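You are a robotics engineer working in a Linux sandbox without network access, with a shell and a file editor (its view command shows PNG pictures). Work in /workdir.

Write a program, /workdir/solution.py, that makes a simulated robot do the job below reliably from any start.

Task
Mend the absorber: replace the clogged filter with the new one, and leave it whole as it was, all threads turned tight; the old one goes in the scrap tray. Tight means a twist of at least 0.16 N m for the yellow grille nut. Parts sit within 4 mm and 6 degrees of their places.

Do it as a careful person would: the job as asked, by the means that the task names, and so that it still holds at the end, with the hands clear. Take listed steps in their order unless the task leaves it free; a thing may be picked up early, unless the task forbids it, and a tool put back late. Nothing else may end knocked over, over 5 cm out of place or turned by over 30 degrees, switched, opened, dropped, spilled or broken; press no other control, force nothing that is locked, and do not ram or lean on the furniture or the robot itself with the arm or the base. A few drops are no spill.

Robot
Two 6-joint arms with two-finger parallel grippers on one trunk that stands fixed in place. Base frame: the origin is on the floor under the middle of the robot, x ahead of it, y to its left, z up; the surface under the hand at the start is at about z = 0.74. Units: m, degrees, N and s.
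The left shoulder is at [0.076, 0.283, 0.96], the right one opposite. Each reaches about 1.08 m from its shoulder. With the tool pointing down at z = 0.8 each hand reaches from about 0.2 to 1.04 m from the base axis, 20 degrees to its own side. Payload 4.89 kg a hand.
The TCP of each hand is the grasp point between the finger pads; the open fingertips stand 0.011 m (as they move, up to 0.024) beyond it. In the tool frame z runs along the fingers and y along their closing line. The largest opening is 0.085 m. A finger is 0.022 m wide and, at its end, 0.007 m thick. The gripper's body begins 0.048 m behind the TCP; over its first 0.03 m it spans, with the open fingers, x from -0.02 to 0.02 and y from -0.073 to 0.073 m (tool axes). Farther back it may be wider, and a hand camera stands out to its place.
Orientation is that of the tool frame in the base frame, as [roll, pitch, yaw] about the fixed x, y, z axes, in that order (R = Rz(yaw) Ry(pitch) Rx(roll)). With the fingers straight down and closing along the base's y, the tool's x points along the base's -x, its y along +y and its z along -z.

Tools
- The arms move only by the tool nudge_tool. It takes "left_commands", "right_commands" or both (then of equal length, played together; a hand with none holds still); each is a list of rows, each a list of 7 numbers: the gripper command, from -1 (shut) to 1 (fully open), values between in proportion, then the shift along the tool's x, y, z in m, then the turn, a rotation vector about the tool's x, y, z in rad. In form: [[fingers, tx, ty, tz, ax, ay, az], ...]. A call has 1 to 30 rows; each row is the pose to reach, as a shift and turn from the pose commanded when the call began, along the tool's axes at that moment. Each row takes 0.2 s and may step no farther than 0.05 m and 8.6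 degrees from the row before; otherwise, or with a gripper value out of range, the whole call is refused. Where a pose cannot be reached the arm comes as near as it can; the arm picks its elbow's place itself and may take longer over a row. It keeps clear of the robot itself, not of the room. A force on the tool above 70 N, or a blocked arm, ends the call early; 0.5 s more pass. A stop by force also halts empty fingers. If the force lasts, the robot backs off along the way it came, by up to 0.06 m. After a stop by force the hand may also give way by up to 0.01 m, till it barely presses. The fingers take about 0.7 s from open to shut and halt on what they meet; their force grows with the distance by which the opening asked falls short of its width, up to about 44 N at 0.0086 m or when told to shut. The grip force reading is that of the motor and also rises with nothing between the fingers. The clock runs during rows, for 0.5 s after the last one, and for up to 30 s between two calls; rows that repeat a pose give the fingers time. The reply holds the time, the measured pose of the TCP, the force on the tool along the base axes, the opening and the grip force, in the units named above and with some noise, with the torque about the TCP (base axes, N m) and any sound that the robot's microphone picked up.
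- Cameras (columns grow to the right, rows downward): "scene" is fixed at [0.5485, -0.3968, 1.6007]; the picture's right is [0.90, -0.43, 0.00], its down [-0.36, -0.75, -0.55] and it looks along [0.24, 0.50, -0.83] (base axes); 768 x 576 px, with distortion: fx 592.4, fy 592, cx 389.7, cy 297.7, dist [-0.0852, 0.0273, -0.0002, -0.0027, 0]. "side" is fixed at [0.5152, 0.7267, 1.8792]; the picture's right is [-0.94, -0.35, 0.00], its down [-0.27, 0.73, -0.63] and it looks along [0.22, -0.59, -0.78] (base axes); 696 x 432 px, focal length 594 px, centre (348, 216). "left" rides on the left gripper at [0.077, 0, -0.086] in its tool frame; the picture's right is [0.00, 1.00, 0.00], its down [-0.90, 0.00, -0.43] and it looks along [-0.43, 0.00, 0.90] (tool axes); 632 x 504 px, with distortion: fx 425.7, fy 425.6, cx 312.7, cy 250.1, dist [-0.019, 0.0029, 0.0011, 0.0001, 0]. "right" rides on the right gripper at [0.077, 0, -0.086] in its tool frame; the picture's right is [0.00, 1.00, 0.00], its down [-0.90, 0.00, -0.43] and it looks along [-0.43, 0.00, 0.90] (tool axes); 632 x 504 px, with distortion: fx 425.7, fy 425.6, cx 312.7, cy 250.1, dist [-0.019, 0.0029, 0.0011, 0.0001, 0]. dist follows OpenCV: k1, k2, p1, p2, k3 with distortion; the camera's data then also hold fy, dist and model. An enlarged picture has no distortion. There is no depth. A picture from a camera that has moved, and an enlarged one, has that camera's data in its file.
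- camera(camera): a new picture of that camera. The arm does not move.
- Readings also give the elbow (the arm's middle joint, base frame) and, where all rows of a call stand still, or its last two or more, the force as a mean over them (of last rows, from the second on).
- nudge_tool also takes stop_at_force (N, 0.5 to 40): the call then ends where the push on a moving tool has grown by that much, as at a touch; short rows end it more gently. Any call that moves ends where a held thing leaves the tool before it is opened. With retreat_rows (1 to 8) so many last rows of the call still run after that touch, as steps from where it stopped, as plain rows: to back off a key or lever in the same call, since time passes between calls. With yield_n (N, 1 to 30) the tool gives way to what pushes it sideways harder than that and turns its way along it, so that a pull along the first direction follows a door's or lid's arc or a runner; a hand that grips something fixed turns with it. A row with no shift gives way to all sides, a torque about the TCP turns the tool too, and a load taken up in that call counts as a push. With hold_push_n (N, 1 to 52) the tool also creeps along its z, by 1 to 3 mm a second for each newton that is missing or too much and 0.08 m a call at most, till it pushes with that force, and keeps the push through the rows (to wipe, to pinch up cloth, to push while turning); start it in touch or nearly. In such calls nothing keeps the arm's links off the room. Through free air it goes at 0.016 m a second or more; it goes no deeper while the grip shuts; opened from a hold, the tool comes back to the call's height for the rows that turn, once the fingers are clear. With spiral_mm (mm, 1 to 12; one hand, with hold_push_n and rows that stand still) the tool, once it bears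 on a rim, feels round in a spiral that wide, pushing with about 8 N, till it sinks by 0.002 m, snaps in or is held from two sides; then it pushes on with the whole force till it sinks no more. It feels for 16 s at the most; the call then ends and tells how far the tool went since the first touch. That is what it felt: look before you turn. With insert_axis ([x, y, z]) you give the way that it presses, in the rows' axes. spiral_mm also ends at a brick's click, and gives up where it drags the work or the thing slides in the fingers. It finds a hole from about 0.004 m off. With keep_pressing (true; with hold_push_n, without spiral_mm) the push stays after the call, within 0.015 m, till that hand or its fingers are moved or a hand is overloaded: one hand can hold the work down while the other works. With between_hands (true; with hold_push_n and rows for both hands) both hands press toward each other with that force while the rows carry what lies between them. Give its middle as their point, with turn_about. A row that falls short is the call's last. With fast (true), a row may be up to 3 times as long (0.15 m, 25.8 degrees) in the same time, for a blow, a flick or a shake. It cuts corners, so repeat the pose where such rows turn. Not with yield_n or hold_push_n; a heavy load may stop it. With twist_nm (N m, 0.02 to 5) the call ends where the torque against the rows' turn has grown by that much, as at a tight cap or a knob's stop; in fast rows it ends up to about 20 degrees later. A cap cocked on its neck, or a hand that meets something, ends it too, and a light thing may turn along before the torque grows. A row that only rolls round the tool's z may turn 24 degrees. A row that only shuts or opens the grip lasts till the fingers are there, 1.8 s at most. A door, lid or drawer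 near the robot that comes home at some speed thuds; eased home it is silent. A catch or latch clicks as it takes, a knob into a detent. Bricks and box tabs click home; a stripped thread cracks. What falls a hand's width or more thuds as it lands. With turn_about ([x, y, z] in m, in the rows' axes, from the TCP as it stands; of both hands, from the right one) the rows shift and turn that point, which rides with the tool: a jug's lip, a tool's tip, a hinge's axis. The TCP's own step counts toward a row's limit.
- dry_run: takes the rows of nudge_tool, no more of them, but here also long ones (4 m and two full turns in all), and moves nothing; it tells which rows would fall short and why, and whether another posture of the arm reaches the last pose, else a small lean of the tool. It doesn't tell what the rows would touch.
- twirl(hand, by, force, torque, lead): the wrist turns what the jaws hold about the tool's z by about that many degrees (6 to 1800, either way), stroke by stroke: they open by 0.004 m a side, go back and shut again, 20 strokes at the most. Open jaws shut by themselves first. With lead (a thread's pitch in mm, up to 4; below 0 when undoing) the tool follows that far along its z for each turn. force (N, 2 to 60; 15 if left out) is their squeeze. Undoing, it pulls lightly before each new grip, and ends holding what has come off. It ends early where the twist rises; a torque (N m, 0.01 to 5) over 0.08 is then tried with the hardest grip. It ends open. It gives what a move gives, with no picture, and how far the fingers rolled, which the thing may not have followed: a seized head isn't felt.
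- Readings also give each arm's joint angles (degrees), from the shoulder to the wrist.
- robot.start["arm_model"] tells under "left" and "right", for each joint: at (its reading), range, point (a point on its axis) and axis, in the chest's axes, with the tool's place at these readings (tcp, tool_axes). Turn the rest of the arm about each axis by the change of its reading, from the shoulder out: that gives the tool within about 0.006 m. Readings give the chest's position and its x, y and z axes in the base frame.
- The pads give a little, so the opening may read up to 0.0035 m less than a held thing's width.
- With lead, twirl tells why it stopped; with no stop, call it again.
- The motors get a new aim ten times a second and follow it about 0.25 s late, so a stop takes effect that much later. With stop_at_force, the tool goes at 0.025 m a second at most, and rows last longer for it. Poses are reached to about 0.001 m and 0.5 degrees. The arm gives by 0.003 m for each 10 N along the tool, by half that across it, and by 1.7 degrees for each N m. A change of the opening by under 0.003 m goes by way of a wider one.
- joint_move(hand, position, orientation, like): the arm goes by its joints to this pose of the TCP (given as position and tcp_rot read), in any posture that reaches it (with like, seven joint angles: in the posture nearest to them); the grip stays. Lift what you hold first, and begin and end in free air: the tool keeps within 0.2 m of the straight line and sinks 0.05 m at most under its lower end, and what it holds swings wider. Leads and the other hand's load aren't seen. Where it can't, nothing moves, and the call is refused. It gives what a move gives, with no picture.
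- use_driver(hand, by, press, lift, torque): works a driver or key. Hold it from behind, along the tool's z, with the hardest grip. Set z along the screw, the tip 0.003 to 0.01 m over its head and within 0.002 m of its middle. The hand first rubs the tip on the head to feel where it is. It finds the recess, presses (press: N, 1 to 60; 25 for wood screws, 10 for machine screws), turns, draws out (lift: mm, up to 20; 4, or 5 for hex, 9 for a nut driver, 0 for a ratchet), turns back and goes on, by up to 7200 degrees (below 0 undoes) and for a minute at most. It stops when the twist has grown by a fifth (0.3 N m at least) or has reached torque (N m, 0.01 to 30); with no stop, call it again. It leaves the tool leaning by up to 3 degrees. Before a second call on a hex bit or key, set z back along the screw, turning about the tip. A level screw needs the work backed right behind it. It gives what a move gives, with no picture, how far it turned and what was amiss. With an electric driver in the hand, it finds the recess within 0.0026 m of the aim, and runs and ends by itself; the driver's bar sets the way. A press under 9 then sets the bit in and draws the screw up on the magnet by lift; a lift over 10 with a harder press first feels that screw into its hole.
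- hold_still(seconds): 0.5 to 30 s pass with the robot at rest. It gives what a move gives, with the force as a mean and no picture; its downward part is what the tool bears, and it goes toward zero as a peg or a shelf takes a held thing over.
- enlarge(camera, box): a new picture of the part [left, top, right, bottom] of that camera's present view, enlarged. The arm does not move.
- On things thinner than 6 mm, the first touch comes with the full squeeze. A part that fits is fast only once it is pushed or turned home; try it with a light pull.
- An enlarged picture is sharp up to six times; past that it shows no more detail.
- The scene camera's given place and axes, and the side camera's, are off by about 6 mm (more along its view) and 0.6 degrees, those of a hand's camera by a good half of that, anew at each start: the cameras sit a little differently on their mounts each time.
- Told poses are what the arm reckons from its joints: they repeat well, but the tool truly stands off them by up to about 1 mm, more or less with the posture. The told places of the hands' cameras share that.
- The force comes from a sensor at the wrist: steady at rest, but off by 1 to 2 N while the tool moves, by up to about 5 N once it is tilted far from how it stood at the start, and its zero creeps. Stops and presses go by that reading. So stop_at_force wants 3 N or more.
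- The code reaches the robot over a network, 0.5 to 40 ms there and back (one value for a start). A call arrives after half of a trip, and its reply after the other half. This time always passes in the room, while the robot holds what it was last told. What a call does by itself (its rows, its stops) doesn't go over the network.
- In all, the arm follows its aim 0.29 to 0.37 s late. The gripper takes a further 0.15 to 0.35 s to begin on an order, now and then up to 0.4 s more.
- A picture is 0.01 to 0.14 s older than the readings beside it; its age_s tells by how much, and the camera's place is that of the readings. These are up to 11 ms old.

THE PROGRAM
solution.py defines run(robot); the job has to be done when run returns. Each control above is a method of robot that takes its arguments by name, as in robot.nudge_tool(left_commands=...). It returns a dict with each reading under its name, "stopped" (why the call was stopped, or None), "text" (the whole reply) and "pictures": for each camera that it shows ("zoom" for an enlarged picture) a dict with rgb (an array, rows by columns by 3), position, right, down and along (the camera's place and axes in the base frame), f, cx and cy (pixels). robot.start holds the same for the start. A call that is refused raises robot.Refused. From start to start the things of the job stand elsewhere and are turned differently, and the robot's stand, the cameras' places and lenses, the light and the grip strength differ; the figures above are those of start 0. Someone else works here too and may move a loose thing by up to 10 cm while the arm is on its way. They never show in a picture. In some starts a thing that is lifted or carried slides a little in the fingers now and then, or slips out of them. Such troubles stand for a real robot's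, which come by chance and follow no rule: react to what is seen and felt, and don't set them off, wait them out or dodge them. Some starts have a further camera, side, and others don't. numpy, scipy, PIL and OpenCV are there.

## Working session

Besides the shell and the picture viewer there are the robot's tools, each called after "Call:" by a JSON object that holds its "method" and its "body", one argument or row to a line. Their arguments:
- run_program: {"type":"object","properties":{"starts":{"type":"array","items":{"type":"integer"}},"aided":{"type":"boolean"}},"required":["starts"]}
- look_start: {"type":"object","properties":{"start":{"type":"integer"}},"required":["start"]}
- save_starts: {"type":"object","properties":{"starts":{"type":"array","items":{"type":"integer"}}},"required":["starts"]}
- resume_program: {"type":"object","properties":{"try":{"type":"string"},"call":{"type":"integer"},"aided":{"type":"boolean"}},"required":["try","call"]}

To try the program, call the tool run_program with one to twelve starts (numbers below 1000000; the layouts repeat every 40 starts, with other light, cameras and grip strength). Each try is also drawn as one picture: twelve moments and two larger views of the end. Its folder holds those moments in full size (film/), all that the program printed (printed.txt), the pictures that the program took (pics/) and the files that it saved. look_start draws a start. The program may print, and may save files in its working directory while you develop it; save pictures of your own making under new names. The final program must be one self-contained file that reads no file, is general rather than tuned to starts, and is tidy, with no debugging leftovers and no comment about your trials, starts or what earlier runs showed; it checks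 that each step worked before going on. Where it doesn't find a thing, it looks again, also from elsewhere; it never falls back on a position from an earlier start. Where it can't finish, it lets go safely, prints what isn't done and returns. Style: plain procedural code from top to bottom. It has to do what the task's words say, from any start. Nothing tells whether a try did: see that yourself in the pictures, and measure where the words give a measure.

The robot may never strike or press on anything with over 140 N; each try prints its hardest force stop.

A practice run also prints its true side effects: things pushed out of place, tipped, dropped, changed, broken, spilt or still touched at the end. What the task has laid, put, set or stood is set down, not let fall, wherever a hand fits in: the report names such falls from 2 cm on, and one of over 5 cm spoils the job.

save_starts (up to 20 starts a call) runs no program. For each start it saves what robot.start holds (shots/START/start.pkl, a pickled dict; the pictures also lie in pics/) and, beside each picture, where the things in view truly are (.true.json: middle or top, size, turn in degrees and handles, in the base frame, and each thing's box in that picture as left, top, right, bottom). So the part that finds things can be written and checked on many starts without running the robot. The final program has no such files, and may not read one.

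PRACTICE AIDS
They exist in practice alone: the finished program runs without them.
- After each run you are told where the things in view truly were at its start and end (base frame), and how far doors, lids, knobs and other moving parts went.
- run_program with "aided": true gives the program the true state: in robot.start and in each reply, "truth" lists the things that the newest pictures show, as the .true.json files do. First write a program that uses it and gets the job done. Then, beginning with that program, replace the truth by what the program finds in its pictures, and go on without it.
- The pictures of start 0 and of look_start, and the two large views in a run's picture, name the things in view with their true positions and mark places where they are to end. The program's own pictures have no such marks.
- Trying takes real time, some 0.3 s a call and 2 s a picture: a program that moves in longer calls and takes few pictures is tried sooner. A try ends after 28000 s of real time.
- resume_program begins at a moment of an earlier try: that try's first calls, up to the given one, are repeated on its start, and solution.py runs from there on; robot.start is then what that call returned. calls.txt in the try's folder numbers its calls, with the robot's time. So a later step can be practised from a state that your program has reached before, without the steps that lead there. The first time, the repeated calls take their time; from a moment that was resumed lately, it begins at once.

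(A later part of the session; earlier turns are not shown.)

```bash
cd /workdir && wc -l src/*.py && cat src/a_geom.py src/b_vision.py
```

```text
   98 src/a_geom.py
  421 src/b_vision.py
  170 src/c_arm.py
  168 src/d_find.py
  127 src/dev_shim.py
  145 src/e_plan.py
  380 src/f_hands.py
 1509 total
"""Replace the clogged filter of the fume absorber and put the absorber together again.

Poses are 4 x 4 matrices in the base frame. Every part has its origin in the middle of its top
face, z up; a filter's bar runs along its x, the grille's handle along its y. Parts are found by
fitting their edges to the hand cameras' pictures, and every grip, landing and thread is felt.
"""
from itertools import product

import cv2
import numpy as np
from scipy.optimize import least_squares, minimize
from scipy.spatial.transform import Rotation

inv = np.linalg.inv

# Sizes in m. Heights count from the top of the housing.
MAT = -0.075
TRAY_FLOOR = MAT + 0.004
POCKET_FLOOR = -0.037
MOUTH = 0.0597  # half the width of the opening for the filters
STUD_TOP = 0.0112
STUD_SPAN = 0.073
PLATE = 0.004
FILTER_HEIGHT = 0.018
NUT_HEIGHT = 0.016
NUT_WIDTH = 0.028
WHEEL = 0.009  # the height of a nut's wheel; the rest of it is a narrow hub
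HANDLE_HEIGHT = 0.016
PITCH = 0.001
HOUSING_ABOVE_TABLE = 0.087
TABLE = 0.74

TIGHT = 0.29  # N m, well above the 0.16 that is asked and below what the fingers can hold

S = {}  # what the program knows about the robot and the parts


class Trouble(Exception):
    """A step did not work out; the message says what was seen or felt."""


# ---------------------------------------------------------------- poses

def frame(x=0.0, y=0.0, z=0.0, yaw=0.0):
    c, s = np.cos(np.radians(yaw)), np.sin(np.radians(yaw))
    return np.array([[c, -s, 0, x], [s, c, 0, y], [0, 0, 1, z], [0, 0, 0, 1.0]])


def motion(shift=(0, 0, 0), turn=(0, 0, 0)):
    """A shift and a turn (rotation vector, degrees) as a matrix."""
    pose = frame(*shift)
    pose[:3, :3] = Rotation.from_rotvec(np.array(turn, float), degrees=True).as_matrix()
    return pose


DOWN = motion(turn=(0, 180, 0))


def carry(pose, points):
    return np.asarray(points) @ pose[:3, :3].T + pose[:3, 3]


def raised(pose, height):
    return frame(z=height) @ pose


def backed(pose, distance):
    """A hand's pose drawn back as steeply as it can be without moving along the closing line."""
    way = np.array([0, 0, 1]) - pose[2, 1] * pose[:3, 1]
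    return frame(*way / np.linalg.norm(way) * distance) @ pose


def wrap(angle, period=360.0):
    return (angle + period / 2) % period - period / 2


def lean_and_yaw(pose):
    """Split an orientation into a yaw and, after it, a lean about a level axis (degrees)."""
    up = pose[:3, 2]
    axis = np.cross([0, 0, 1], up)
    sine = np.linalg.norm(axis)
    lean = axis / max(sine, 1e-9) * np.degrees(np.arctan2(sine, up[2]))
    flat = motion(turn=-lean) @ pose
    return lean, np.degrees(np.arctan2(flat[1, 0], flat[0, 0]))


def yaw_of(pose):
    return lean_and_yaw(pose)[1]


def tilt_of(pose):
    return np.degrees(np.arccos(np.clip(pose[..., 2, 2], -1, 1)))


def gap(a, b):
    """The level distance between two poses."""
    return np.linalg.norm(a[:2, 3] - b[:2, 3])


# ---------------------------------------------------------------- what the parts look like

def rim(x, y, half_x, half_y, step=0.003):
    """Samples along a rectangle, one row each: the point and the way out."""
    rows = []
    for nx, ny, out, half in ((1, 0, half_x, half_y), (-1, 0, half_x, half_y),
                              (0, 1, half_y, half_x), (0, -1, half_y, half_x)):
        count = max(1, round(2 * half / step) - 1)
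        for t in (np.arange(count) - (count - 1) / 2) * step:
            rows.append([x + nx * out + abs(ny) * t, y + ny * out + abs(nx) * t, 0, nx, ny, 0])
    return np.array(rows)


def ring(radius, count):
    angle = np.arange(count) * 2 * np.pi / count
    out = np.stack([np.cos(angle), np.sin(angle), 0 * angle], 1)
    return np.hstack([radius * out, out])


def hole(outline):
    return outline * [1, 1, 1, -1, -1, -1]


def edge(outline, sign, hidden=0.0, seen=0.0):
    """An outline with how it shows in a picture.

    sign is 1 where the part's colour channel falls on the way out, -1 where it rises, and half of
    that where it mostly does so. hidden and seen are the depth of the edge under the top where the
    camera does not see the wall and where it does; nan leaves it out there.
    """
    return np.hstack([outline, np.tile([sign, hidden, seen], (len(outline), 1))])


def pads(step):
    return hole(np.vstack([rim(0, y, 0.0521, 0.0232, step) for y in (-0.0289, 0.0289)]))


def black_filter(pad_sign):
    return [edge(rim(0, 0, 0.055, 0.055), -0.5, 0, FILTER_HEIGHT), edge(pads(0.004), pad_sign, 0, np.nan),
            edge(pads(0.004), 1, np.nan, 0), edge(pads(0.004), -1, np.nan, 0.011)]


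SLOTS = hole(np.vstack([rim(x, 0.012 * k, 0.02, 0.0035, 0.006) for x in (-0.031, 0.031) for k in range(-4, 5)]))
NUT = dict(channel="yellow", period=0, height=NUT_HEIGHT, half=(0.014, 0.014), colour=dict(brown=(0.3, 9)),
           edges=[edge(ring(0.0138, 48), 1, 0, 0.009), edge(hole(ring(0.0031, 20)), 1)])
FILTER = dict(period=180, height=FILTER_HEIGHT, half=(0.055, 0.055))
SHAPES = {
    "left nut": NUT,
    "right nut": NUT,
    "grille": dict(channel="blue", period=180, height=PLATE, half=(0.063, 0.085), colour=dict(blue=(0.35, 9)),
                   edges=[edge(rim(0, 0, 0.063, 0.085), 1, 0, PLATE), edge(SLOTS, 1, 0, np.nan)]),
    "dust filter": dict(FILTER, channel="white", colour=dict(white=(0.85, 9), brown=(-0.15, 0.2)),
                        edges=[edge(rim(0, 0, 0.0553, 0.0553, 0.004), 1), edge(pads(0.002), 1)]),
    "clogged filter": dict(FILTER, channel="black", colour=dict(white=(0, 1.4), brown=(0.19, 9)),
                           edges=black_filter(-0.5)),
    "new filter": dict(FILTER, channel="black", colour=dict(white=(0, 0.8), brown=(-0.2, 0.19)),
                       edges=black_filter(0.5)),
    "tray": dict(channel="red", period=180, height=0.022, half=(0.075, 0.08), hollow=0.067,
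                 edges=[edge(rim(0, 0, 0.075, 0.08), 1, 0.001, 0.01)]),
    "housing": dict(channel="white", period=180, height=-MAT, half=(0.068, 0.088), hollow=0.05,
                    edges=[edge(hole(rim(0, 0, MOUTH, MOUTH, 0.002)), 1)]),
    "stud": dict(channel="steel", period=0, half=(0.003, 0.003), edges=[edge(ring(0.002, 24), 1)]),
}


def channel(view, name):
    """A picture of one quality, scaled so that the edges of the parts are steps of 0.1 to 1."""
    if name not in view:
        r, g, b = np.moveaxis(cv2.GaussianBlur(view["rgb"].astype(np.float32), (0, 0), 0.8), 2, 0)
        total = r + g + b + 60
        view["white"] = 1.5 * total / np.percentile(total, 90)
        view["steel"] = r / (np.percentile(r, 90) + 1)
        view["black"] = 0.7 * np.log(total - 20)
        view["blue"] = 3 * (b - r) / total
        view["brown"] = 3 * (np.minimum(r, g) - b) / total
        view["yellow"] = np.maximum(np.minimum(r, g) - b, 0) / 150
        view["red"] = 2 * (r - g) / total
    return view[name]


# ---------------------------------------------------------------- cameras

def eye_of(picture):
    eye = frame(*picture["position"])
    eye[:3, :3] = Rotation.from_matrix(np.array([picture[k] for k in ("right", "down", "along")]).T).as_matrix()
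    return eye


def true_eye(view):
    return view["eye"] @ S["mount"].get(view["hand"], np.eye(4))


def project(view, points):
    local = carry(inv(true_eye(view)), points)
    depth = np.maximum(local[..., 2], 1e-3)
    x, y = np.clip(local[..., 0] / depth, -1.5, 1.5), np.clip(local[..., 1] / depth, -1.5, 1.5)
    k1, k2, p1, p2, k3 = view.get("dist", np.zeros(5))
    r2 = x * x + y * y
    scale = 1 + r2 * (k1 + r2 * (k2 + r2 * k3))
    u = x * scale + 2 * p1 * x * y + p2 * (r2 + 2 * x * x)
    v = y * scale + 2 * p2 * x * y + p1 * (r2 + 2 * y * y)
    return np.stack([view["f"] * u + view["cx"], view.get("fy", view["f"]) * v + view["cy"]], -1)


def sample(image, pixels, border=cv2.BORDER_REPLICATE):
    pixels = pixels.astype(np.float32)
    return cv2.remap(image, pixels[..., 0], pixels[..., 1], cv2.INTER_LINEAR, borderMode=border)


def fingertip(opening):
    """How far the fingertips stand beyond the TCP at this opening."""
    return np.interp(opening, [0, 0.015, 0.03, 0.043, 0.06, 0.085], [0.0232, 0.0231, 0.0226, 0.0214, 0.0185, 0.011])


def hide(view, corners, margin=3):
    """Mark what lies behind a convex body as hidden."""
    outline = cv2.convexHull(project(view, corners).round().astype(np.int32))
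    cv2.fillConvexPoly(view["clear"], outline, 0)
    cv2.polylines(view["clear"], [outline], True, 0, 2 * margin)


def make_view(picture, hand, at, opening):
    """A picture from a hand at a pose, with a mask of the pixels that the fingers leave clear."""
    view = dict(picture, hand=hand, at=at, eye=at @ S["eye in hand"][hand])
    view["clear"] = np.pad(np.ones(np.array(picture["rgb"].shape[:2]) - 6, np.float32), 3)
    half, tip = opening / 2, fingertip(opening)
    links = [(0.011, [(half, tip), (half + 0.008, tip), (half, tip - 0.04), (half + 0.008, tip - 0.04)]),
             (0.012, [(half + 0.004, tip - 0.007), (half + 0.014, tip - 0.007),
                      (half + 0.002, tip - 0.06), (half + 0.018, tip - 0.06)]),
             (0.016, [(half + 0.002, tip - 0.036), (half + 0.032, tip - 0.036),
                      (0.002 + half / 3, -0.065), (0.07, -0.05)])]
    for side, (width, outline) in product((-1, 1), links):
        corners = [(x, side * y, -z) for x in (-width, width) for y, z in outline]
        hide(view, carry(at, corners), 3 if hand in S["mount"] else 16)
    return view


# ---------------------------------------------------------------- fitting edges

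STEADY = 2  # an edge's step has to be so many times its unevenness along the edge


def shown_edges(view, shape, pose):
    """The edge samples that show from where the camera is, each at the depth at which it shows."""
    edges = np.vstack(SHAPES[shape]["edges"])
    facing = ((carry(inv(pose), true_eye(view)[:3, 3]) - edges[:, :3]) * edges[:, 3:6]).sum(1) > 0
    edges[:, 2] = -np.where(facing, edges[:, 8], edges[:, 7])
    return edges[~np.isnan(edges[:, 2])]


def behind_housing(view, points):
    """Which of the points the housing hides from the camera."""
    if "housing" not in S["parts"]:
        return np.zeros(len(points), bool)
    eye, points = (carry(inv(S["parts"]["housing"]), p) for p in (true_eye(view)[:3, 3], points))
    on_top = points + (eye - points) * points[:, 2:] / (points[:, 2:] - eye[2])
    through_mouth = np.abs([points[:, :2], on_top[:, :2]]).max((0, 2)) < MOUTH - 0.001
    return (points[:, 2] < -0.003) & (np.abs(on_top[:, :2]) < SHAPES["housing"]["half"]).all(1) & ~through_mouth


def match_edges(view, shape, pose, reach):
    """Seek the edge samples in view within so many pixels: points, pixels found, normals, weights."""
    edges = shown_edges(view, shape, pose)
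    pixels = project(view, carry(pose, edges[:, :3]))
    seen = sample(view["clear"], pixels[None], cv2.BORDER_CONSTANT)[0] > 0.99
    seen &= ~behind_housing(view, carry(pose, edges[:, :3]))
    edges, pixels = edges[seen], pixels[seen]
    if not seen.any():
        return edges[:, :3], pixels, pixels, np.zeros(0)
    along = project(view, carry(pose, edges[:, :3] + 1e-4 * np.cross(edges[:, 3:6], [0, 0, 1]))) - pixels
    along /= np.linalg.norm(along, axis=1, keepdims=True) + 1e-12
    normals = along[:, ::-1] * [1, -1] * np.sign(edges[:, 6:7])
    steps = np.arange(-reach - 1.0, reach + 1.01, 0.5)
    line = pixels[:, None] + steps[None, :, None] * normals[:, None]
    image = channel(view, SHAPES[shape]["channel"])
    spread = (-4, -2, 0, 2, 4) if SHAPES[shape]["period"] else (-1, 0, 1)
    profiles = np.array([sample(image, line + k * along[:, None]) for k in spread])
    falls = profiles[..., :-2] - profiles[..., 2:]
    fall = np.where(np.abs(edges[:, 6:7]) < 1, np.abs(falls.mean(0)), falls.mean(0))
    fall *= sample(view["clear"], line[:, 1:-1]) > 0.99
    steps = steps[1:-1]
    peaks = (fall[:, 1:-1] >= fall[:, :-2]) & (fall[:, 1:-1] > fall[:, 2:]) & (fall > STEADY * falls.std(0))[:, 1:-1]
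    merit = peaks * fall[:, 1:-1] / (1 + (steps[1:-1] / reach) ** 2)
    rows, best = np.arange(len(edges)), merit.argmax(1) + 1
    before, top, after = fall[rows, best - 1], fall[rows, best], fall[rows, best + 1]
    offset = steps[best] + 0.5 * np.clip(0.5 * (before - after) / np.minimum(before - 2 * top + after, -1e-9), -1, 1)
    weights = np.clip((top - 0.008) / 0.025, 0, 1) * (merit.max(1) > 0)
    return edges[:, :3], pixels + offset[:, None] * normals, normals, weights


def misfit(view, pose, match):
    points, found, normals, weights = match
    return ((project(view, carry(pose, points)) - found) * normals).sum(1) * weights


def agreement(view, shape, pose):
    """The share of the edge samples in view that lie on an edge, and the share that is in view."""
    slack = 0.9 + 0.0003 * view["f"] / np.linalg.norm(pose[:3, 3] - view["eye"][:3, 3])
    match = match_edges(view, shape, pose, slack + 2)
    good = (match[3] > 0.2) & (np.abs(misfit(view, pose, match)) < slack * match[3])
    return good.sum() / max(len(good), 1), len(good) / len(shown_edges(view, shape, pose))


def tint(view, shape):
    """Which of the pixels that the fingers leave clear have the part's colour."""
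    if shape not in view:
        view[shape] = view["clear"].copy()
        for quality, (low, high) in SHAPES[shape].get("colour", {}).items():
            view[shape] *= (low < channel(view, quality)) & (channel(view, quality) < high)
    return view[shape]


def has_colour(view, shape, poses):
    """For many poses at once: does much of the part's face show the part's colour there?"""
    face = np.array(list(product((-0.6, 0, 0.6), (-0.7, -0.4, 0.4, 0.7), (0,)))) * (*SHAPES[shape]["half"], 0)
    pixels = project(view, face @ poses[:, :3, :3].transpose(0, 2, 1) + poses[:, None, :3, 3])
    right, clear = (sample(mask, pixels, cv2.BORDER_CONSTANT).sum(1) for mask in (tint(view, shape), view["clear"]))
    return right > 0.4 * clear


FLAT = (30, 30, 0, 0, 0, 30)  # how far a pose may give, in mm and degrees along the part's axes
UPRIGHT = (30, 30, 30, 0, 0, 30)
LOOSE = (30, 30, 10, 10, 10, 30)


def nudged(pose, change):
    return pose @ motion(change[:3] * 1e-3, change[3:])


def fit(views, shape, pose, give=FLAT, reaches=(7, 5, 4, 2.5, 2.5)):
    """Draw a part's pose onto the edges in one or more pictures."""
    def misfits(change):
        moved = nudged(pose, change * give)
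        return np.concatenate([misfit(view, moved, match) for view, match in zip(views, matches)] + [change])

    give = np.array(give, float) * [1, 1, 1, 1, 1, SHAPES[shape]["period"] > 0]
    change = np.zeros(6)
    for reach in reaches:
        matches = [match_edges(view, shape, nudged(pose, change * give), reach) for view in views]
        change = least_squares(misfits, change, loss="cauchy", f_scale=reach / 4, x_scale=0.03, max_nfev=25).x
    return nudged(pose, change * give)


def search(view, shape, around, radius, count=3):
    """The likeliest level poses of a part at the height of a pose, within a radius of it."""
    cell = max(0.0015 if SHAPES[shape]["period"] else 0.001, radius / 200)
    size = int(np.hypot(*SHAPES[shape]["half"]) / cell) + 2
    ticks = np.arange(-int(radius / cell) - size, int(radius / cell) + size + 1) * cell
    plane = np.stack(np.broadcast_arrays(ticks[:, None], ticks[None, :], 0.0), -1) + around[:3, 3]
    pixels = project(view, plane)
    image = cv2.GaussianBlur(sample(channel(view, SHAPES[shape]["channel"]), pixels), (0, 0), 0.8)
    clear = cv2.erode(sample(view["clear"], pixels, cv2.BORDER_CONSTANT), np.ones((3, 3))) > 0.99
    slopes = np.array(np.gradient(image))
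    slopes *= clear / (np.hypot(*slopes) + 0.04)
    edges = np.vstack(SHAPES[shape]["edges"])
    edges = edges[np.nanmin(edges[:, 7:], axis=1) < 0.002]
    best, best_yaw = np.full(image.shape, -np.inf, np.float32), np.zeros(image.shape)
    for yaw in np.arange(0, max(SHAPES[shape]["period"], 1), 2.0):
        turn = frame(yaw=yaw)
        rows, columns = (carry(turn, edges[:, :3])[:, :2] / cell).round().astype(int).T + size
        score = 0
        for slope, fall in zip(slopes, (carry(turn, edges[:, 3:6])[:, :2] * np.sign(edges[:, 6:7])).T):
            kernel = np.zeros((2 * size + 1,) * 2, np.float32)
            np.add.at(kernel, (rows, columns), -fall)
            score = score + cv2.filter2D(slope, -1, kernel, borderType=cv2.BORDER_CONSTANT)
        best_yaw[score > best] = yaw
        best = np.maximum(best, score)
    best[np.hypot(ticks[:, None], ticks[None, :]) > radius] = -np.inf
    poses = []
    while len(poses) < count and best.max() > 0:
        row, column = np.unravel_index(best.argmax(), best.shape)
        poses.append(frame(*plane[row, column], best_yaw[row, column]))
        best[max(row - 4, 0):row + 5, max(column - 4, 0):column + 5] = -np.inf
    return poses


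# ---------------------------------------------------------------- parts that have fallen

WAYS = 16  # directions in a picture that edges are sorted by


def corners(shape):
    half_x, half_y = SHAPES[shape]["half"]
    return np.array(list(product((-half_x, half_x), (-half_y, half_y), (0, -SHAPES[shape]["height"]))))


def corner_heights(shape, poses):
    """The heights of a part's corners over the top of the housing, for one pose or many."""
    return poses[..., 2, 3:] + poses[..., 2, :3] @ corners(shape).T - S["level"]


def edge_maps(view, shape, reach):
    """For each direction, how clearly an edge that falls that way runs within so many pixels."""
    slopes = np.array(np.gradient(cv2.GaussianBlur(channel(view, SHAPES[shape]["channel"]), (0, 0), 0.7)))
    slopes *= view["clear"] / (np.hypot(*slopes) + 0.01)
    maps = []
    for angle in np.arange(WAYS) * 2 * np.pi / WAYS:
        fall = np.maximum(-np.cos(angle) * slopes[1] - np.sin(angle) * slopes[0], 0).astype(np.float32) ** 6
        ends = np.round(7 + np.outer((7, -7), (-np.sin(angle), np.cos(angle)))).astype(int)
        stroke = cv2.line(np.zeros((15, 15), np.float32), *ends, 1)
        fall = cv2.filter2D(fall, -1, stroke / stroke.sum()) ** 2
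        maps.append(cv2.GaussianBlur(cv2.dilate(fall, np.ones((2 * reach + 1,) * 2)), (0, 0), reach / 2))
    return np.array(maps)


def rough_merits(view, shape, poses, maps, count):
    """For many poses at once: how much of so many edge samples the maps bear out."""
    edges = np.vstack(SHAPES[shape]["edges"])
    edges = edges[np.linspace(0, len(edges) - 1, count).astype(int)]
    turns, places = poses[:, :3, :3].transpose(0, 2, 1), poses[:, None, :3, 3]
    eyes = (true_eye(view)[:3, 3] - places) @ poses[:, :3, :3]
    depths = np.where(((eyes - edges[:, :3]) * edges[:, 3:6]).sum(2) > 0, edges[:, 8], edges[:, 7])
    points = edges[:, :3] @ turns + places - np.nan_to_num(depths)[..., None] * poses[:, None, :3, 2]
    pixels = project(view, points)
    along = project(view, points + 1e-3 * np.cross(edges[:, 3:6], [0, 0, 1]) @ turns) - pixels
    ways = np.arctan2(-along[..., 0], along[..., 1]) / np.pi + (edges[:, 6] < 0)
    ways = (ways * WAYS / 2).round().astype(int)
    u, v = np.moveaxis(np.clip(pixels, 0, np.array(maps.shape[:0:-1]) - 1).round().astype(int), 2, 0)
    found = np.maximum(maps[ways % WAYS, v, u], maps[(ways + WAYS // 2) % WAYS, v, u] * (np.abs(edges[:, 6]) < 1))
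    shown = ~np.isnan(depths)
    faces_camera = eyes[:, 0, 2] > 0.35 * np.linalg.norm(eyes[:, 0], axis=1)
    can_rest = np.abs(corner_heights(shape, poses).min(1) - MAT / 2) < 0.02 - MAT / 2
    return (found * shown).sum(1) / shown.sum(1) * faces_camera * can_rest * has_colour(view, shape, poses)


def scatter(view, shape, count):
    """Random poses, level or leaning, in which a part would lie where the picture shows its colour."""
    angles = S["chance"].uniform(0, (360, 70, 360), (count, 3))
    angles[:, 1] *= S["chance"].random(count) < 0.85
    poses = np.tile(np.eye(4), (count, 1, 1))
    poses[:, :3, :3] = Rotation.from_euler("zxz", angles, degrees=True).as_matrix()
    floors = MAT * np.minimum(S["chance"].uniform(-0.1, 2, count), 1)
    heights = floors - corner_heights(shape, poses).min(1)
    share = cv2.blur(tint(view, shape), (25, 25)).astype(float) ** 2 + 1e-6
    v, u = np.unravel_index(S["chance"].choice(share.size, count, p=share.ravel() / share.sum()), share.shape)
    eye = true_eye(view)
    rays = np.column_stack([u - view["cx"], v - view["cy"], np.full(count, view["f"])]) @ eye[:3, :3].T
    poses[:, :3, 3] = eye[:3, 3] + rays * ((heights - eye[2, 3]) / rays[:, 2])[:, None]
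    return poses


def shaken(view, poses, size):
    """The poses, each moved at random by about so many mm and degrees, and most along the line of sight."""
    steps = S["chance"].normal(0, size, (len(poses), 7))
    sight = poses[:, :3, 3] - true_eye(view)[:3, 3]
    moved = poses.copy()
    moved[:, :3, :3] @= Rotation.from_rotvec(steps[:, :3] * (1.5, 1.5, 0.8), degrees=True).as_matrix()
    moved[:, :3, 3] += 0.0008 * steps[:, 3:6] + 0.01 * steps[:, 6:] * sight
    return moved


def best_unlike(poses, merits, count):
    """The best of the poses, leaving out those that are much like a better one."""
    poses = poses[merits.argsort()[::-1]]
    keys = np.hstack([poses[:, :3, 3] / 0.012, poses[:, :2, 2] / 0.2]).round()
    return poses[np.sort(np.unique(keys, axis=0, return_index=True)[1])[:count]]


def search_fallen(view, shape, around, radius):
    """The likeliest poses of a part, level or leaning: the best of many random ones, improved step by step."""
    maps = edge_maps(view, shape, 6)
    poses = [around]
    for _ in range(12):
        some = scatter(view, shape, 30000)
        some = some[np.linalg.norm(some[:, :2, 3] - around[:2, 3], axis=1) < radius]
        if len(some):
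            poses += list(best_unlike(some, rough_merits(view, shape, some, maps, 40), 120))
    poses = np.array(poses)
    for reach, keep in ((5, 300), (3, 50), (1, 5)):
        maps = edge_maps(view, shape, reach)
        merits = rough_merits(view, shape, poses, maps, 90)
        for _ in range(60000 // max(len(poses), 300)):
            moved = shaken(view, poses, S["chance"].uniform(0.15, 0.6) * (reach + 1))
            new = rough_merits(view, shape, moved, maps, 90)
            poses[new > merits], merits = moved[new > merits], np.maximum(merits, new)
        poses = best_unlike(poses, merits, keep)
    return list(poses)


def nut_pose(x, y, z, yaw, tilt):
    """The pose of a nut from the middle of its wheel and the way that its axis leans."""
    return frame(x, y, z, yaw) @ motion(turn=(0, tilt, 0)) @ frame(z=WHEEL / 2)


NUT_BODY = np.array([[ring(radius, 24)[:, :3] - (0, 0, z) for z in (0, depth)]
                     for radius, depth in ((0.0138, WHEEL), (0.0065, NUT_HEIGHT))]).reshape(2, -1, 3)
BORE = np.array([ring(radius, 12)[:, :3] for radius in (0.002, 0.0045)])


def nut_cover(view, pose):
    """The yellow within a nut's outline less what is not, in pixels; the outline's area; how dark the bore is."""
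    middle = project(view, pose[:3, 3])
    drawn = np.zeros((120, 120), np.uint8)
    for body in project(view, carry(pose, NUT_BODY)) - middle + 59.5:
        cv2.fillConvexPoly(drawn, cv2.convexHull((16 * body).astype(np.int32)), 255, cv2.LINE_AA, 4)
    brown, clear = (cv2.getRectSubPix(image, (120, 120), middle) for image in (channel(view, "brown"), view["clear"]))
    inside = drawn / 255 * clear
    end = NUT_HEIGHT * (pose[:3, 2] @ (true_eye(view)[:3, 3] - pose[:3, 3]) < 0)
    dark, light = sample(view["white"], project(view, carry(pose, BORE - (0, 0, end)))).mean(1)
    return (inside * np.clip(8 * (brown - 0.42), -1, 1)).sum(), inside.sum(), 1 - dark / light


def fit_nut(views, guess):
    """The pose of a nut that may lie any way up, by its outline, and how well the pictures bear it out."""
    def loss(change, start):
        covers = [nut_cover(view, nut_pose(*start + change * steps)) for view in views]
        return -sum(yellow + 0.1 * area * bore for yellow, area, bore in covers)

    steps, middle = np.array([0.003, 0.003, 0.005, 20, 20]), carry(guess, (0, 0, -WHEEL / 2))
    starts = [(*middle, yaw + tilt, tilt) for tilt in (10, 45, 90, 135, 170) for yaw in range(0, 360, 90)]
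    for count in (3, 1):
        fits = [minimize(loss, np.zeros(5), (start,), "Nelder-Mead",
                         options=dict(initial_simplex=np.eye(6, 5), maxfev=300)) for start in np.array(starts)]
        starts = [starts[k] + fits[k].x * steps for k in np.argsort([f.fun for f in fits])[:count]]
    pose = nut_pose(*starts[0])
    yellow, area, _ = np.sum([nut_cover(view, pose) for view in views], 0)
    if tilt_of(pose) < 10:
        pose = frame(*pose[:3, 3])
    over_mat = carry(pose, NUT_BODY)[..., 2].min() - S["level"] - MAT
    return raised(pose, -over_mat if abs(over_mat) < 0.003 else 0), yellow / max(area, 1)
```

```bash
cd /workdir && cat src/c_arm.py src/d_find.py
```

```text
# ---------------------------------------------------------------- moving the arms

SIDE = {"left": 1, "right": -1}
OPEN = 0.085
ROLL_LIMIT = 150  # degrees either way that the last joint is used for
CRUISE = 0.09  # the TCP's height over the housing at which an empty hand clears everything


def order(control, **arguments):
    reply = getattr(S["robot"], control)(**arguments)
    S["readings"].update(reply)
    return reply


def hand_pose(hand):
    """The TCP's pose, with z pointing back up the tool and the camera on the side of -x."""
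    pose = frame(*S["readings"][hand + "_position"])
    pose[:3, :3] = Rotation.from_euler("xyz", S["readings"][hand + "_tcp_rot"], degrees=True).as_matrix()
    return pose @ DOWN


def opening(hand):
    return S["readings"][hand + "_grip_width"]


def gripping(hand, width):
    return max(width - 0.0035, 0.0005) < opening(hand) < width + 0.004


def posture(hand, poses):
    """For one pose or many: the heading of the arm's plane, and how much farther the arm could stretch."""
    up = poses[..., :3, 2]
    wrist = poses[..., :3, 3] + 0.242 * up - S["shoulder"][hand]
    x, y = wrist[..., 0], wrist[..., 1]
    heading = np.arctan2(y, x) + SIDE[hand] * np.arcsin(0.134 / np.maximum(np.hypot(x, y), 0.134))
    across = np.stack([-np.sin(heading), np.cos(heading), 0 * heading], -1)
    link = np.cross(across, up)
    span = wrist - 0.1 * link / np.linalg.norm(link, axis=-1, keepdims=True)
    span -= across * (span * across).sum(-1, keepdims=True)
    return np.degrees(heading), 0.817 - np.linalg.norm(span, axis=-1)


def wrist_yaw(hand, pose):
    """The pose's yaw, counted so that the last joint stays inside its range."""
    heading = posture(hand, pose)[0]
    return heading + wrap(yaw_of(pose) - heading)


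def within_reach(hand, pose, spare=0.006):
    """The pose, drawn in toward the shoulder as far as the arm needs."""
    for _ in range(3):
        way = S["shoulder"][hand][:2] - pose[:2, 3]
        pose = frame(*way / np.linalg.norm(way) * max(spare - posture(hand, pose)[1], 0)) @ pose
    return pose


def play(hand, rows, **stops):
    """Play shifts and turns along the tool's axes; tells why they were stopped, if they were."""
    fingers = 2 * S["fingers"][hand] / OPEN - 1
    reply = order("nudge_tool", **{hand + "_commands": [[fingers, *map(float, row)] for row in rows]}, **stops)
    held = S["held"].get(hand)
    if held and not gripping(hand, held["width"]):
        raise Trouble(f"the {held['name']} has slipped out of the fingers")
    return reply["stopped"]


def set_fingers(hand, width):
    S["fingers"][hand] = width
    play(hand, np.zeros((3, 6)))


def press(hand, depth=0.0, aside=(0, 0)):
    """Push down by so much and stand still; gives the mean force on the tool."""
    shift = (*aside, -depth) @ (hand_pose(hand) @ DOWN)[:3, :3]
    play(hand, [(*shift, 0, 0, 0)] * 3)
    return np.array(S["readings"].get(hand + "_mean force", S["readings"][hand + "_ft_force"]))


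def roll(hand, angle, axis=(0, 0), **stops):
    """Roll about a line along the tool through axis (x, y), clockwise from above for a positive angle."""
    count = int(abs(angle) / 23) + 1
    rows = [(0, 0, 0, 0, 0, np.radians(angle) * k / count) for k in range(1, count + 1)]
    return play(hand, rows, turn_about=[-float(axis[0]), float(axis[1]), 0.0], **stops)


def line(hand, start, goal, pace):
    """Poses from start to goal, no more than pace apart."""
    ends = []
    for pose in (start, goal):
        yaw = wrist_yaw(hand, pose)
        lean = Rotation.from_matrix((frame(yaw=-yaw) @ pose)[:3, :3]).as_rotvec(degrees=True)
        ends.append(np.array([*pose[:3, 3], yaw, *lean]))
    change = ends[1] - ends[0]
    count = int(max(np.linalg.norm(change[:3]) / pace, (abs(change[3]) + np.linalg.norm(change[4:])) / 8)) + 1
    return [frame(*p[:4]) @ motion(turn=p[4:]) for p in np.linspace(*ends, count + 1)[1:]]


def follow(hand, poses, **stops):
    for first in range(0, len(poses), 22):
        start = inv(hand_pose(hand) @ DOWN)
        steps = [start @ pose @ DOWN for pose in poses[first:first + 22]]
        stopped = play(hand, [(*s[:3, 3], *Rotation.from_matrix(s[:3, :3]).as_rotvec()) for s in steps], **stops)
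        if stopped:
            return stopped
    return None


def move(hand, goal, pace=0.02):
    stopped = follow(hand, line(hand, hand_pose(hand), goal, pace) + [goal])
    if stopped:
        raise Trouble(f"the {hand} hand was stopped: {stopped}")


def feel(hand, goal, force=4, pace=0.002):
    """Go slowly toward a pose; tells whether something was touched on the way."""
    return bool(follow(hand, line(hand, hand_pose(hand), goal, pace), stop_at_force=force))


def safe_height(hand, pose):
    """The height at which a hand that is turned this way, and what it holds, passes over all parts."""
    held = S["held"].get(hand)
    tops = [corner_heights(name, at).max() for name, at in S["parts"].items() if not held or name != held["name"]]
    top = max([PLATE + NUT_HEIGHT] + tops)
    if held:
        return pose[2, 3] + top + 0.018 - corner_heights(held["name"], pose @ held["pose"]).min()
    return S["level"] + max(CRUISE, top + 0.05)


def fly(hand, goal):
    """Go up, across and down to a pose."""
    start = hand_pose(hand)
    safe = max(safe_height(hand, start), safe_height(hand, goal))
    first, last = (raised(pose, max(safe - pose[2, 3], 0)) for pose in (start, goal))
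    if gap(start, goal) < 0.01 and abs(wrist_yaw(hand, start) - wrist_yaw(hand, goal)) < 10:
        return move(hand, goal)
    poses = []
    for a, b in ((start, first), (first, last), (last, goal)):
        if not np.allclose(a, b):
            poses += line(hand, a, b, 0.03 if S["held"].get(hand) else 0.04) + [b]
    stopped = follow(hand, [within_reach(hand, pose) for pose in poses[:-1]] + [goal])
    if stopped:
        raise Trouble(f"the {hand} hand was stopped: {stopped}")


def rest(hand):
    """Take a hand back to its own side, high over the table."""
    goal = frame(*S["shoulder"][hand] + (0.44, 0.03 * SIDE[hand], 0.09))
    if gap(hand_pose(hand), goal) > 0.02:
        fly(hand, goal)


def travel(hand, goal):
    """Take a hand to a pose, with the other one out of its way."""
    rest("right" if hand == "left" else "left")
    fly(hand, goal)


def picture(hand):
    taken = order("camera", camera=hand)["pictures"][hand]
    return make_view(taken, hand, hand_pose(hand), opening(hand))


def look(hand, at, height, yaw=0.0):
    """A picture from an empty hand, taken about so high over a pose."""
    S["fingers"][hand] = OPEN
    z = max(at[2, 3] + height, safe_height(hand, at))
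    travel(hand, within_reach(hand, frame(*at[:2, 3], z, yaw), 0.015))
    return picture(hand)


# ---------------------------------------------------------------- finding things

SURE = 0.65  # the merit from which a picture counts as showing a part


def merit(view, name, pose):
    """How well a picture bears out that the part is there: 0 not at all, 1 fully."""
    twins = [at for other, at in S["parts"].items() if other != name and SHAPES[other] is SHAPES[name]]
    if any(gap(pose, twin) < 0.02 for twin in twins) or not has_colour(view, name, pose[None])[0]:
        return 0
    share, in_view = agreement(view, name, pose)
    return share * min(1, in_view / 0.6)


def recognise(view, name, around, radius, give=FLAT, least=SURE):
    """The pose of a part that a picture shows at the height of a pose and within a radius of it, or None."""
    poses = [fit([view], name, guess, give) for guess in [around] + search(view, name, around, radius)]
    best = max(poses, key=lambda pose: merit(view, name, pose))
    return best if merit(view, name, best) > least else None


def likeliest(views, name, around, radius):
    """The pose, at any height and level or leaning, that the pictures bear out best, and its merit."""
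    def worth(pose):
        above_table = corner_heights(name, pose).min() > -HOUSING_ABOVE_TABLE - 0.008
        return above_table * np.mean([merit(view, name, pose) for view in views])

    level, leaning = [seat(name)] if name in SEATS else [], [around]
    for view in views:
        for floor in (MAT, POCKET_FLOOR, POCKET_FLOOR + FILTER_HEIGHT, 0):
            height = S["level"] + floor + SHAPES[name]["height"]
            level += search(view, name, frame(*around[:2, 3], height), radius, count=2)
        leaning += search_fallen(view, name, around, radius)
    level = [fit(views, name, guess) for guess in level]
    best = max((fit(views, name, guess, LOOSE) for guess in level + leaning), key=worth)
    if np.radians(tilt_of(best)) * max(SHAPES[name]["half"]) < 0.002:
        best = fit(views, name, frame(*best[:3, 3], yaw_of(best)), UPRIGHT)
    best = max([best] + level, key=lambda pose: worth(pose) - 0.06 * (pose is best))
    return best, worth(best)


def sweep():
    """Pictures from high up that, between them, cover the table within the arms' reach."""
    for x in (0.72, 0.45, 0.9):
        for y in (0.15, -0.25, 0.5):
            below = frame(x, y, S["level"] + MAT)
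            yield look("left" if y > 0 else "right", below, 0.4), frame(x=0.1) @ below


def remember(name, pose):
    """Note a part's pose; of the turns that look alike, the one nearest to its last is taken."""
    if pose[:3, 0] @ S["parts"].get(name, frame())[:3, 0] < 0:
        pose = pose @ frame(yaw=180)
    S["parts"][name] = pose
    return pose


def nearer_hand(pose):
    spare = {hand: posture(hand, frame(*pose[:3, 3]))[1] for hand in SIDE}
    return "left" if spare["left"] > min(-0.04, spare["right"]) else "right"


def overviews(last):
    """Wider pictures in which to seek a part, each with where and how far: near its last place, then all round."""
    for yaw in (0, 110, -110):
        yield look(nearer_hand(last), frame(*last[:2, 3], S["level"]), 0.2, yaw), last, 0.2
    for view, around in sweep():
        yield view, around, 0.35


def close_views(pose):
    """Two pictures of a part from close by, taken from the side to which its top is turned."""
    hand = nearer_hand(pose)
    heading = posture(hand, frame(*pose[:3, 3]))[0]
    facing = wrap(np.degrees(np.arctan2(-pose[1, 2], -pose[0, 2])) - heading) if tilt_of(pose) > 15 else 0
    facing = np.clip(facing, 35 - ROLL_LIMIT, ROLL_LIMIT - 35)
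    return [look(hand, pose, 0.14, heading + facing + side) for side in (-35, 35)]


def seek(name):
    """Find a part wherever and however it has come to lie, and note its pose."""
    for view, around, radius in overviews(S["parts"][name]):
        pose, worth = likeliest([view], name, around, radius)
        if worth > 0.45:
            pose, worth = likeliest(close_views(pose), name, pose, 0.04)
            if worth > 0.55:
                return remember(name, pose)
    raise Trouble(f"the {name} is not to be seen")


def locate(name, hand=None, yaw=0.0):
    """Find a part from close by where it was last, else farther round, and note its pose."""
    last = S["parts"][name]
    pose = recognise(look(hand or nearer_hand(last), last, 0.12, yaw), name, last, 0.12)
    return seek(name) if pose is None else remember(name, pose)


def solve_mount(hand, views, give):
    """Fit the error of a camera's mount, and with it the grille's pose, to pictures of the grille."""
    matches = []
    for view in views:
        pose = recognise(view, "grille", S["parts"]["grille"], 0.03, LOOSE, 0.5)
        if pose is not None:
            matches.append((view, match_edges(view, "grille", fit([view], "grille", pose, LOOSE), 2.5)))

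    def misfits(change):
        S["mount"][hand] = nudged(np.eye(4), change[:6] * (3.5, 3.5, 5, 0.35, 0.35, 0.35))
        grille = nudged(S["parts"]["grille"], change[6:] * give)
        return np.concatenate([0.15 * misfit(view, grille, match) for view, match in matches] + [change])

    change = least_squares(misfits, np.zeros(12), x_scale=0.1).x
    misfits(change)
    grille = nudged(S["parts"]["grille"], change[6:] * give)
    if len(matches) < 3 or max(np.abs(misfit(view, grille, match)).mean() for view, match in matches) > 1.2:
        del S["mount"][hand]
        raise Trouble(f"the {hand} camera's pictures of the grille do not agree")
    return grille


def calibrate(hand, give):
    """Picture the grille with the hand turned three ways, which shows how the camera really sits."""
    grille = S["parts"]["grille"]
    heading, spare = posture(hand, raised(grille, 0.1))
    spread = np.degrees(np.arcsin(0.08 / max(0.015 - spare, 0.08)))  # less where the hand looks on from afar
    for turn in (0, 0.3, -0.3):
        views = [look(hand, grille, height, heading + spread * (side + turn))
                 for side, height in ((0, 0.2), (0, 0.1), (-1, 0.1), (1, 0.1))]
        try:
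            return solve_mount(hand, views, give), views
        except Trouble as trouble:
            reason = trouble
    raise reason


def touch_handle():
    """Feel the height of the grille's handle with shut fingers; gives the height of the housing."""
    top = raised(S["parts"]["grille"], HANDLE_HEIGHT + fingertip(0))
    top = frame(*top[:3, 3], posture("left", top)[0])
    S["fingers"]["left"] = 0
    travel("left", raised(top, 0.015))
    set_fingers("left", 0)
    touched = feel("left", raised(top, -0.012))
    press("left", 0.0005)
    height = hand_pose("left")[2, 3] - fingertip(0) - HANDLE_HEIGHT - PLATE
    move("left", raised(top, 0.04))
    if not touched:
        raise Trouble("the grille's handle is not where the pictures show it")
    return height


def find_absorber():
    for view, around in sweep():
        pose = recognise(view, "grille", raised(around, PLATE - MAT), 0.4, LOOSE, 0.4)
        if pose is not None:
            pose = recognise(look("left", pose, 0.2), "grille", pose, 0.05, LOOSE, 0.55)
        if pose is not None:
            break
    else:
        raise Trouble("the absorber is not to be seen")
    remember("grille", frame(*pose[:3, 3], yaw_of(pose)))
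    S["parts"]["grille"], views = calibrate("left", UPRIGHT)
    S["level"] = touch_handle()
    S["parts"]["grille"][2, 3] = S["level"] + PLATE
    S["parts"]["grille"] = solve_mount("left", views, FLAT)
    calibrate("right", (1, 1, 0.5, 0, 0, 0.3))
    S["parts"]["housing"] = raised(S["parts"]["grille"], -PLATE)
```

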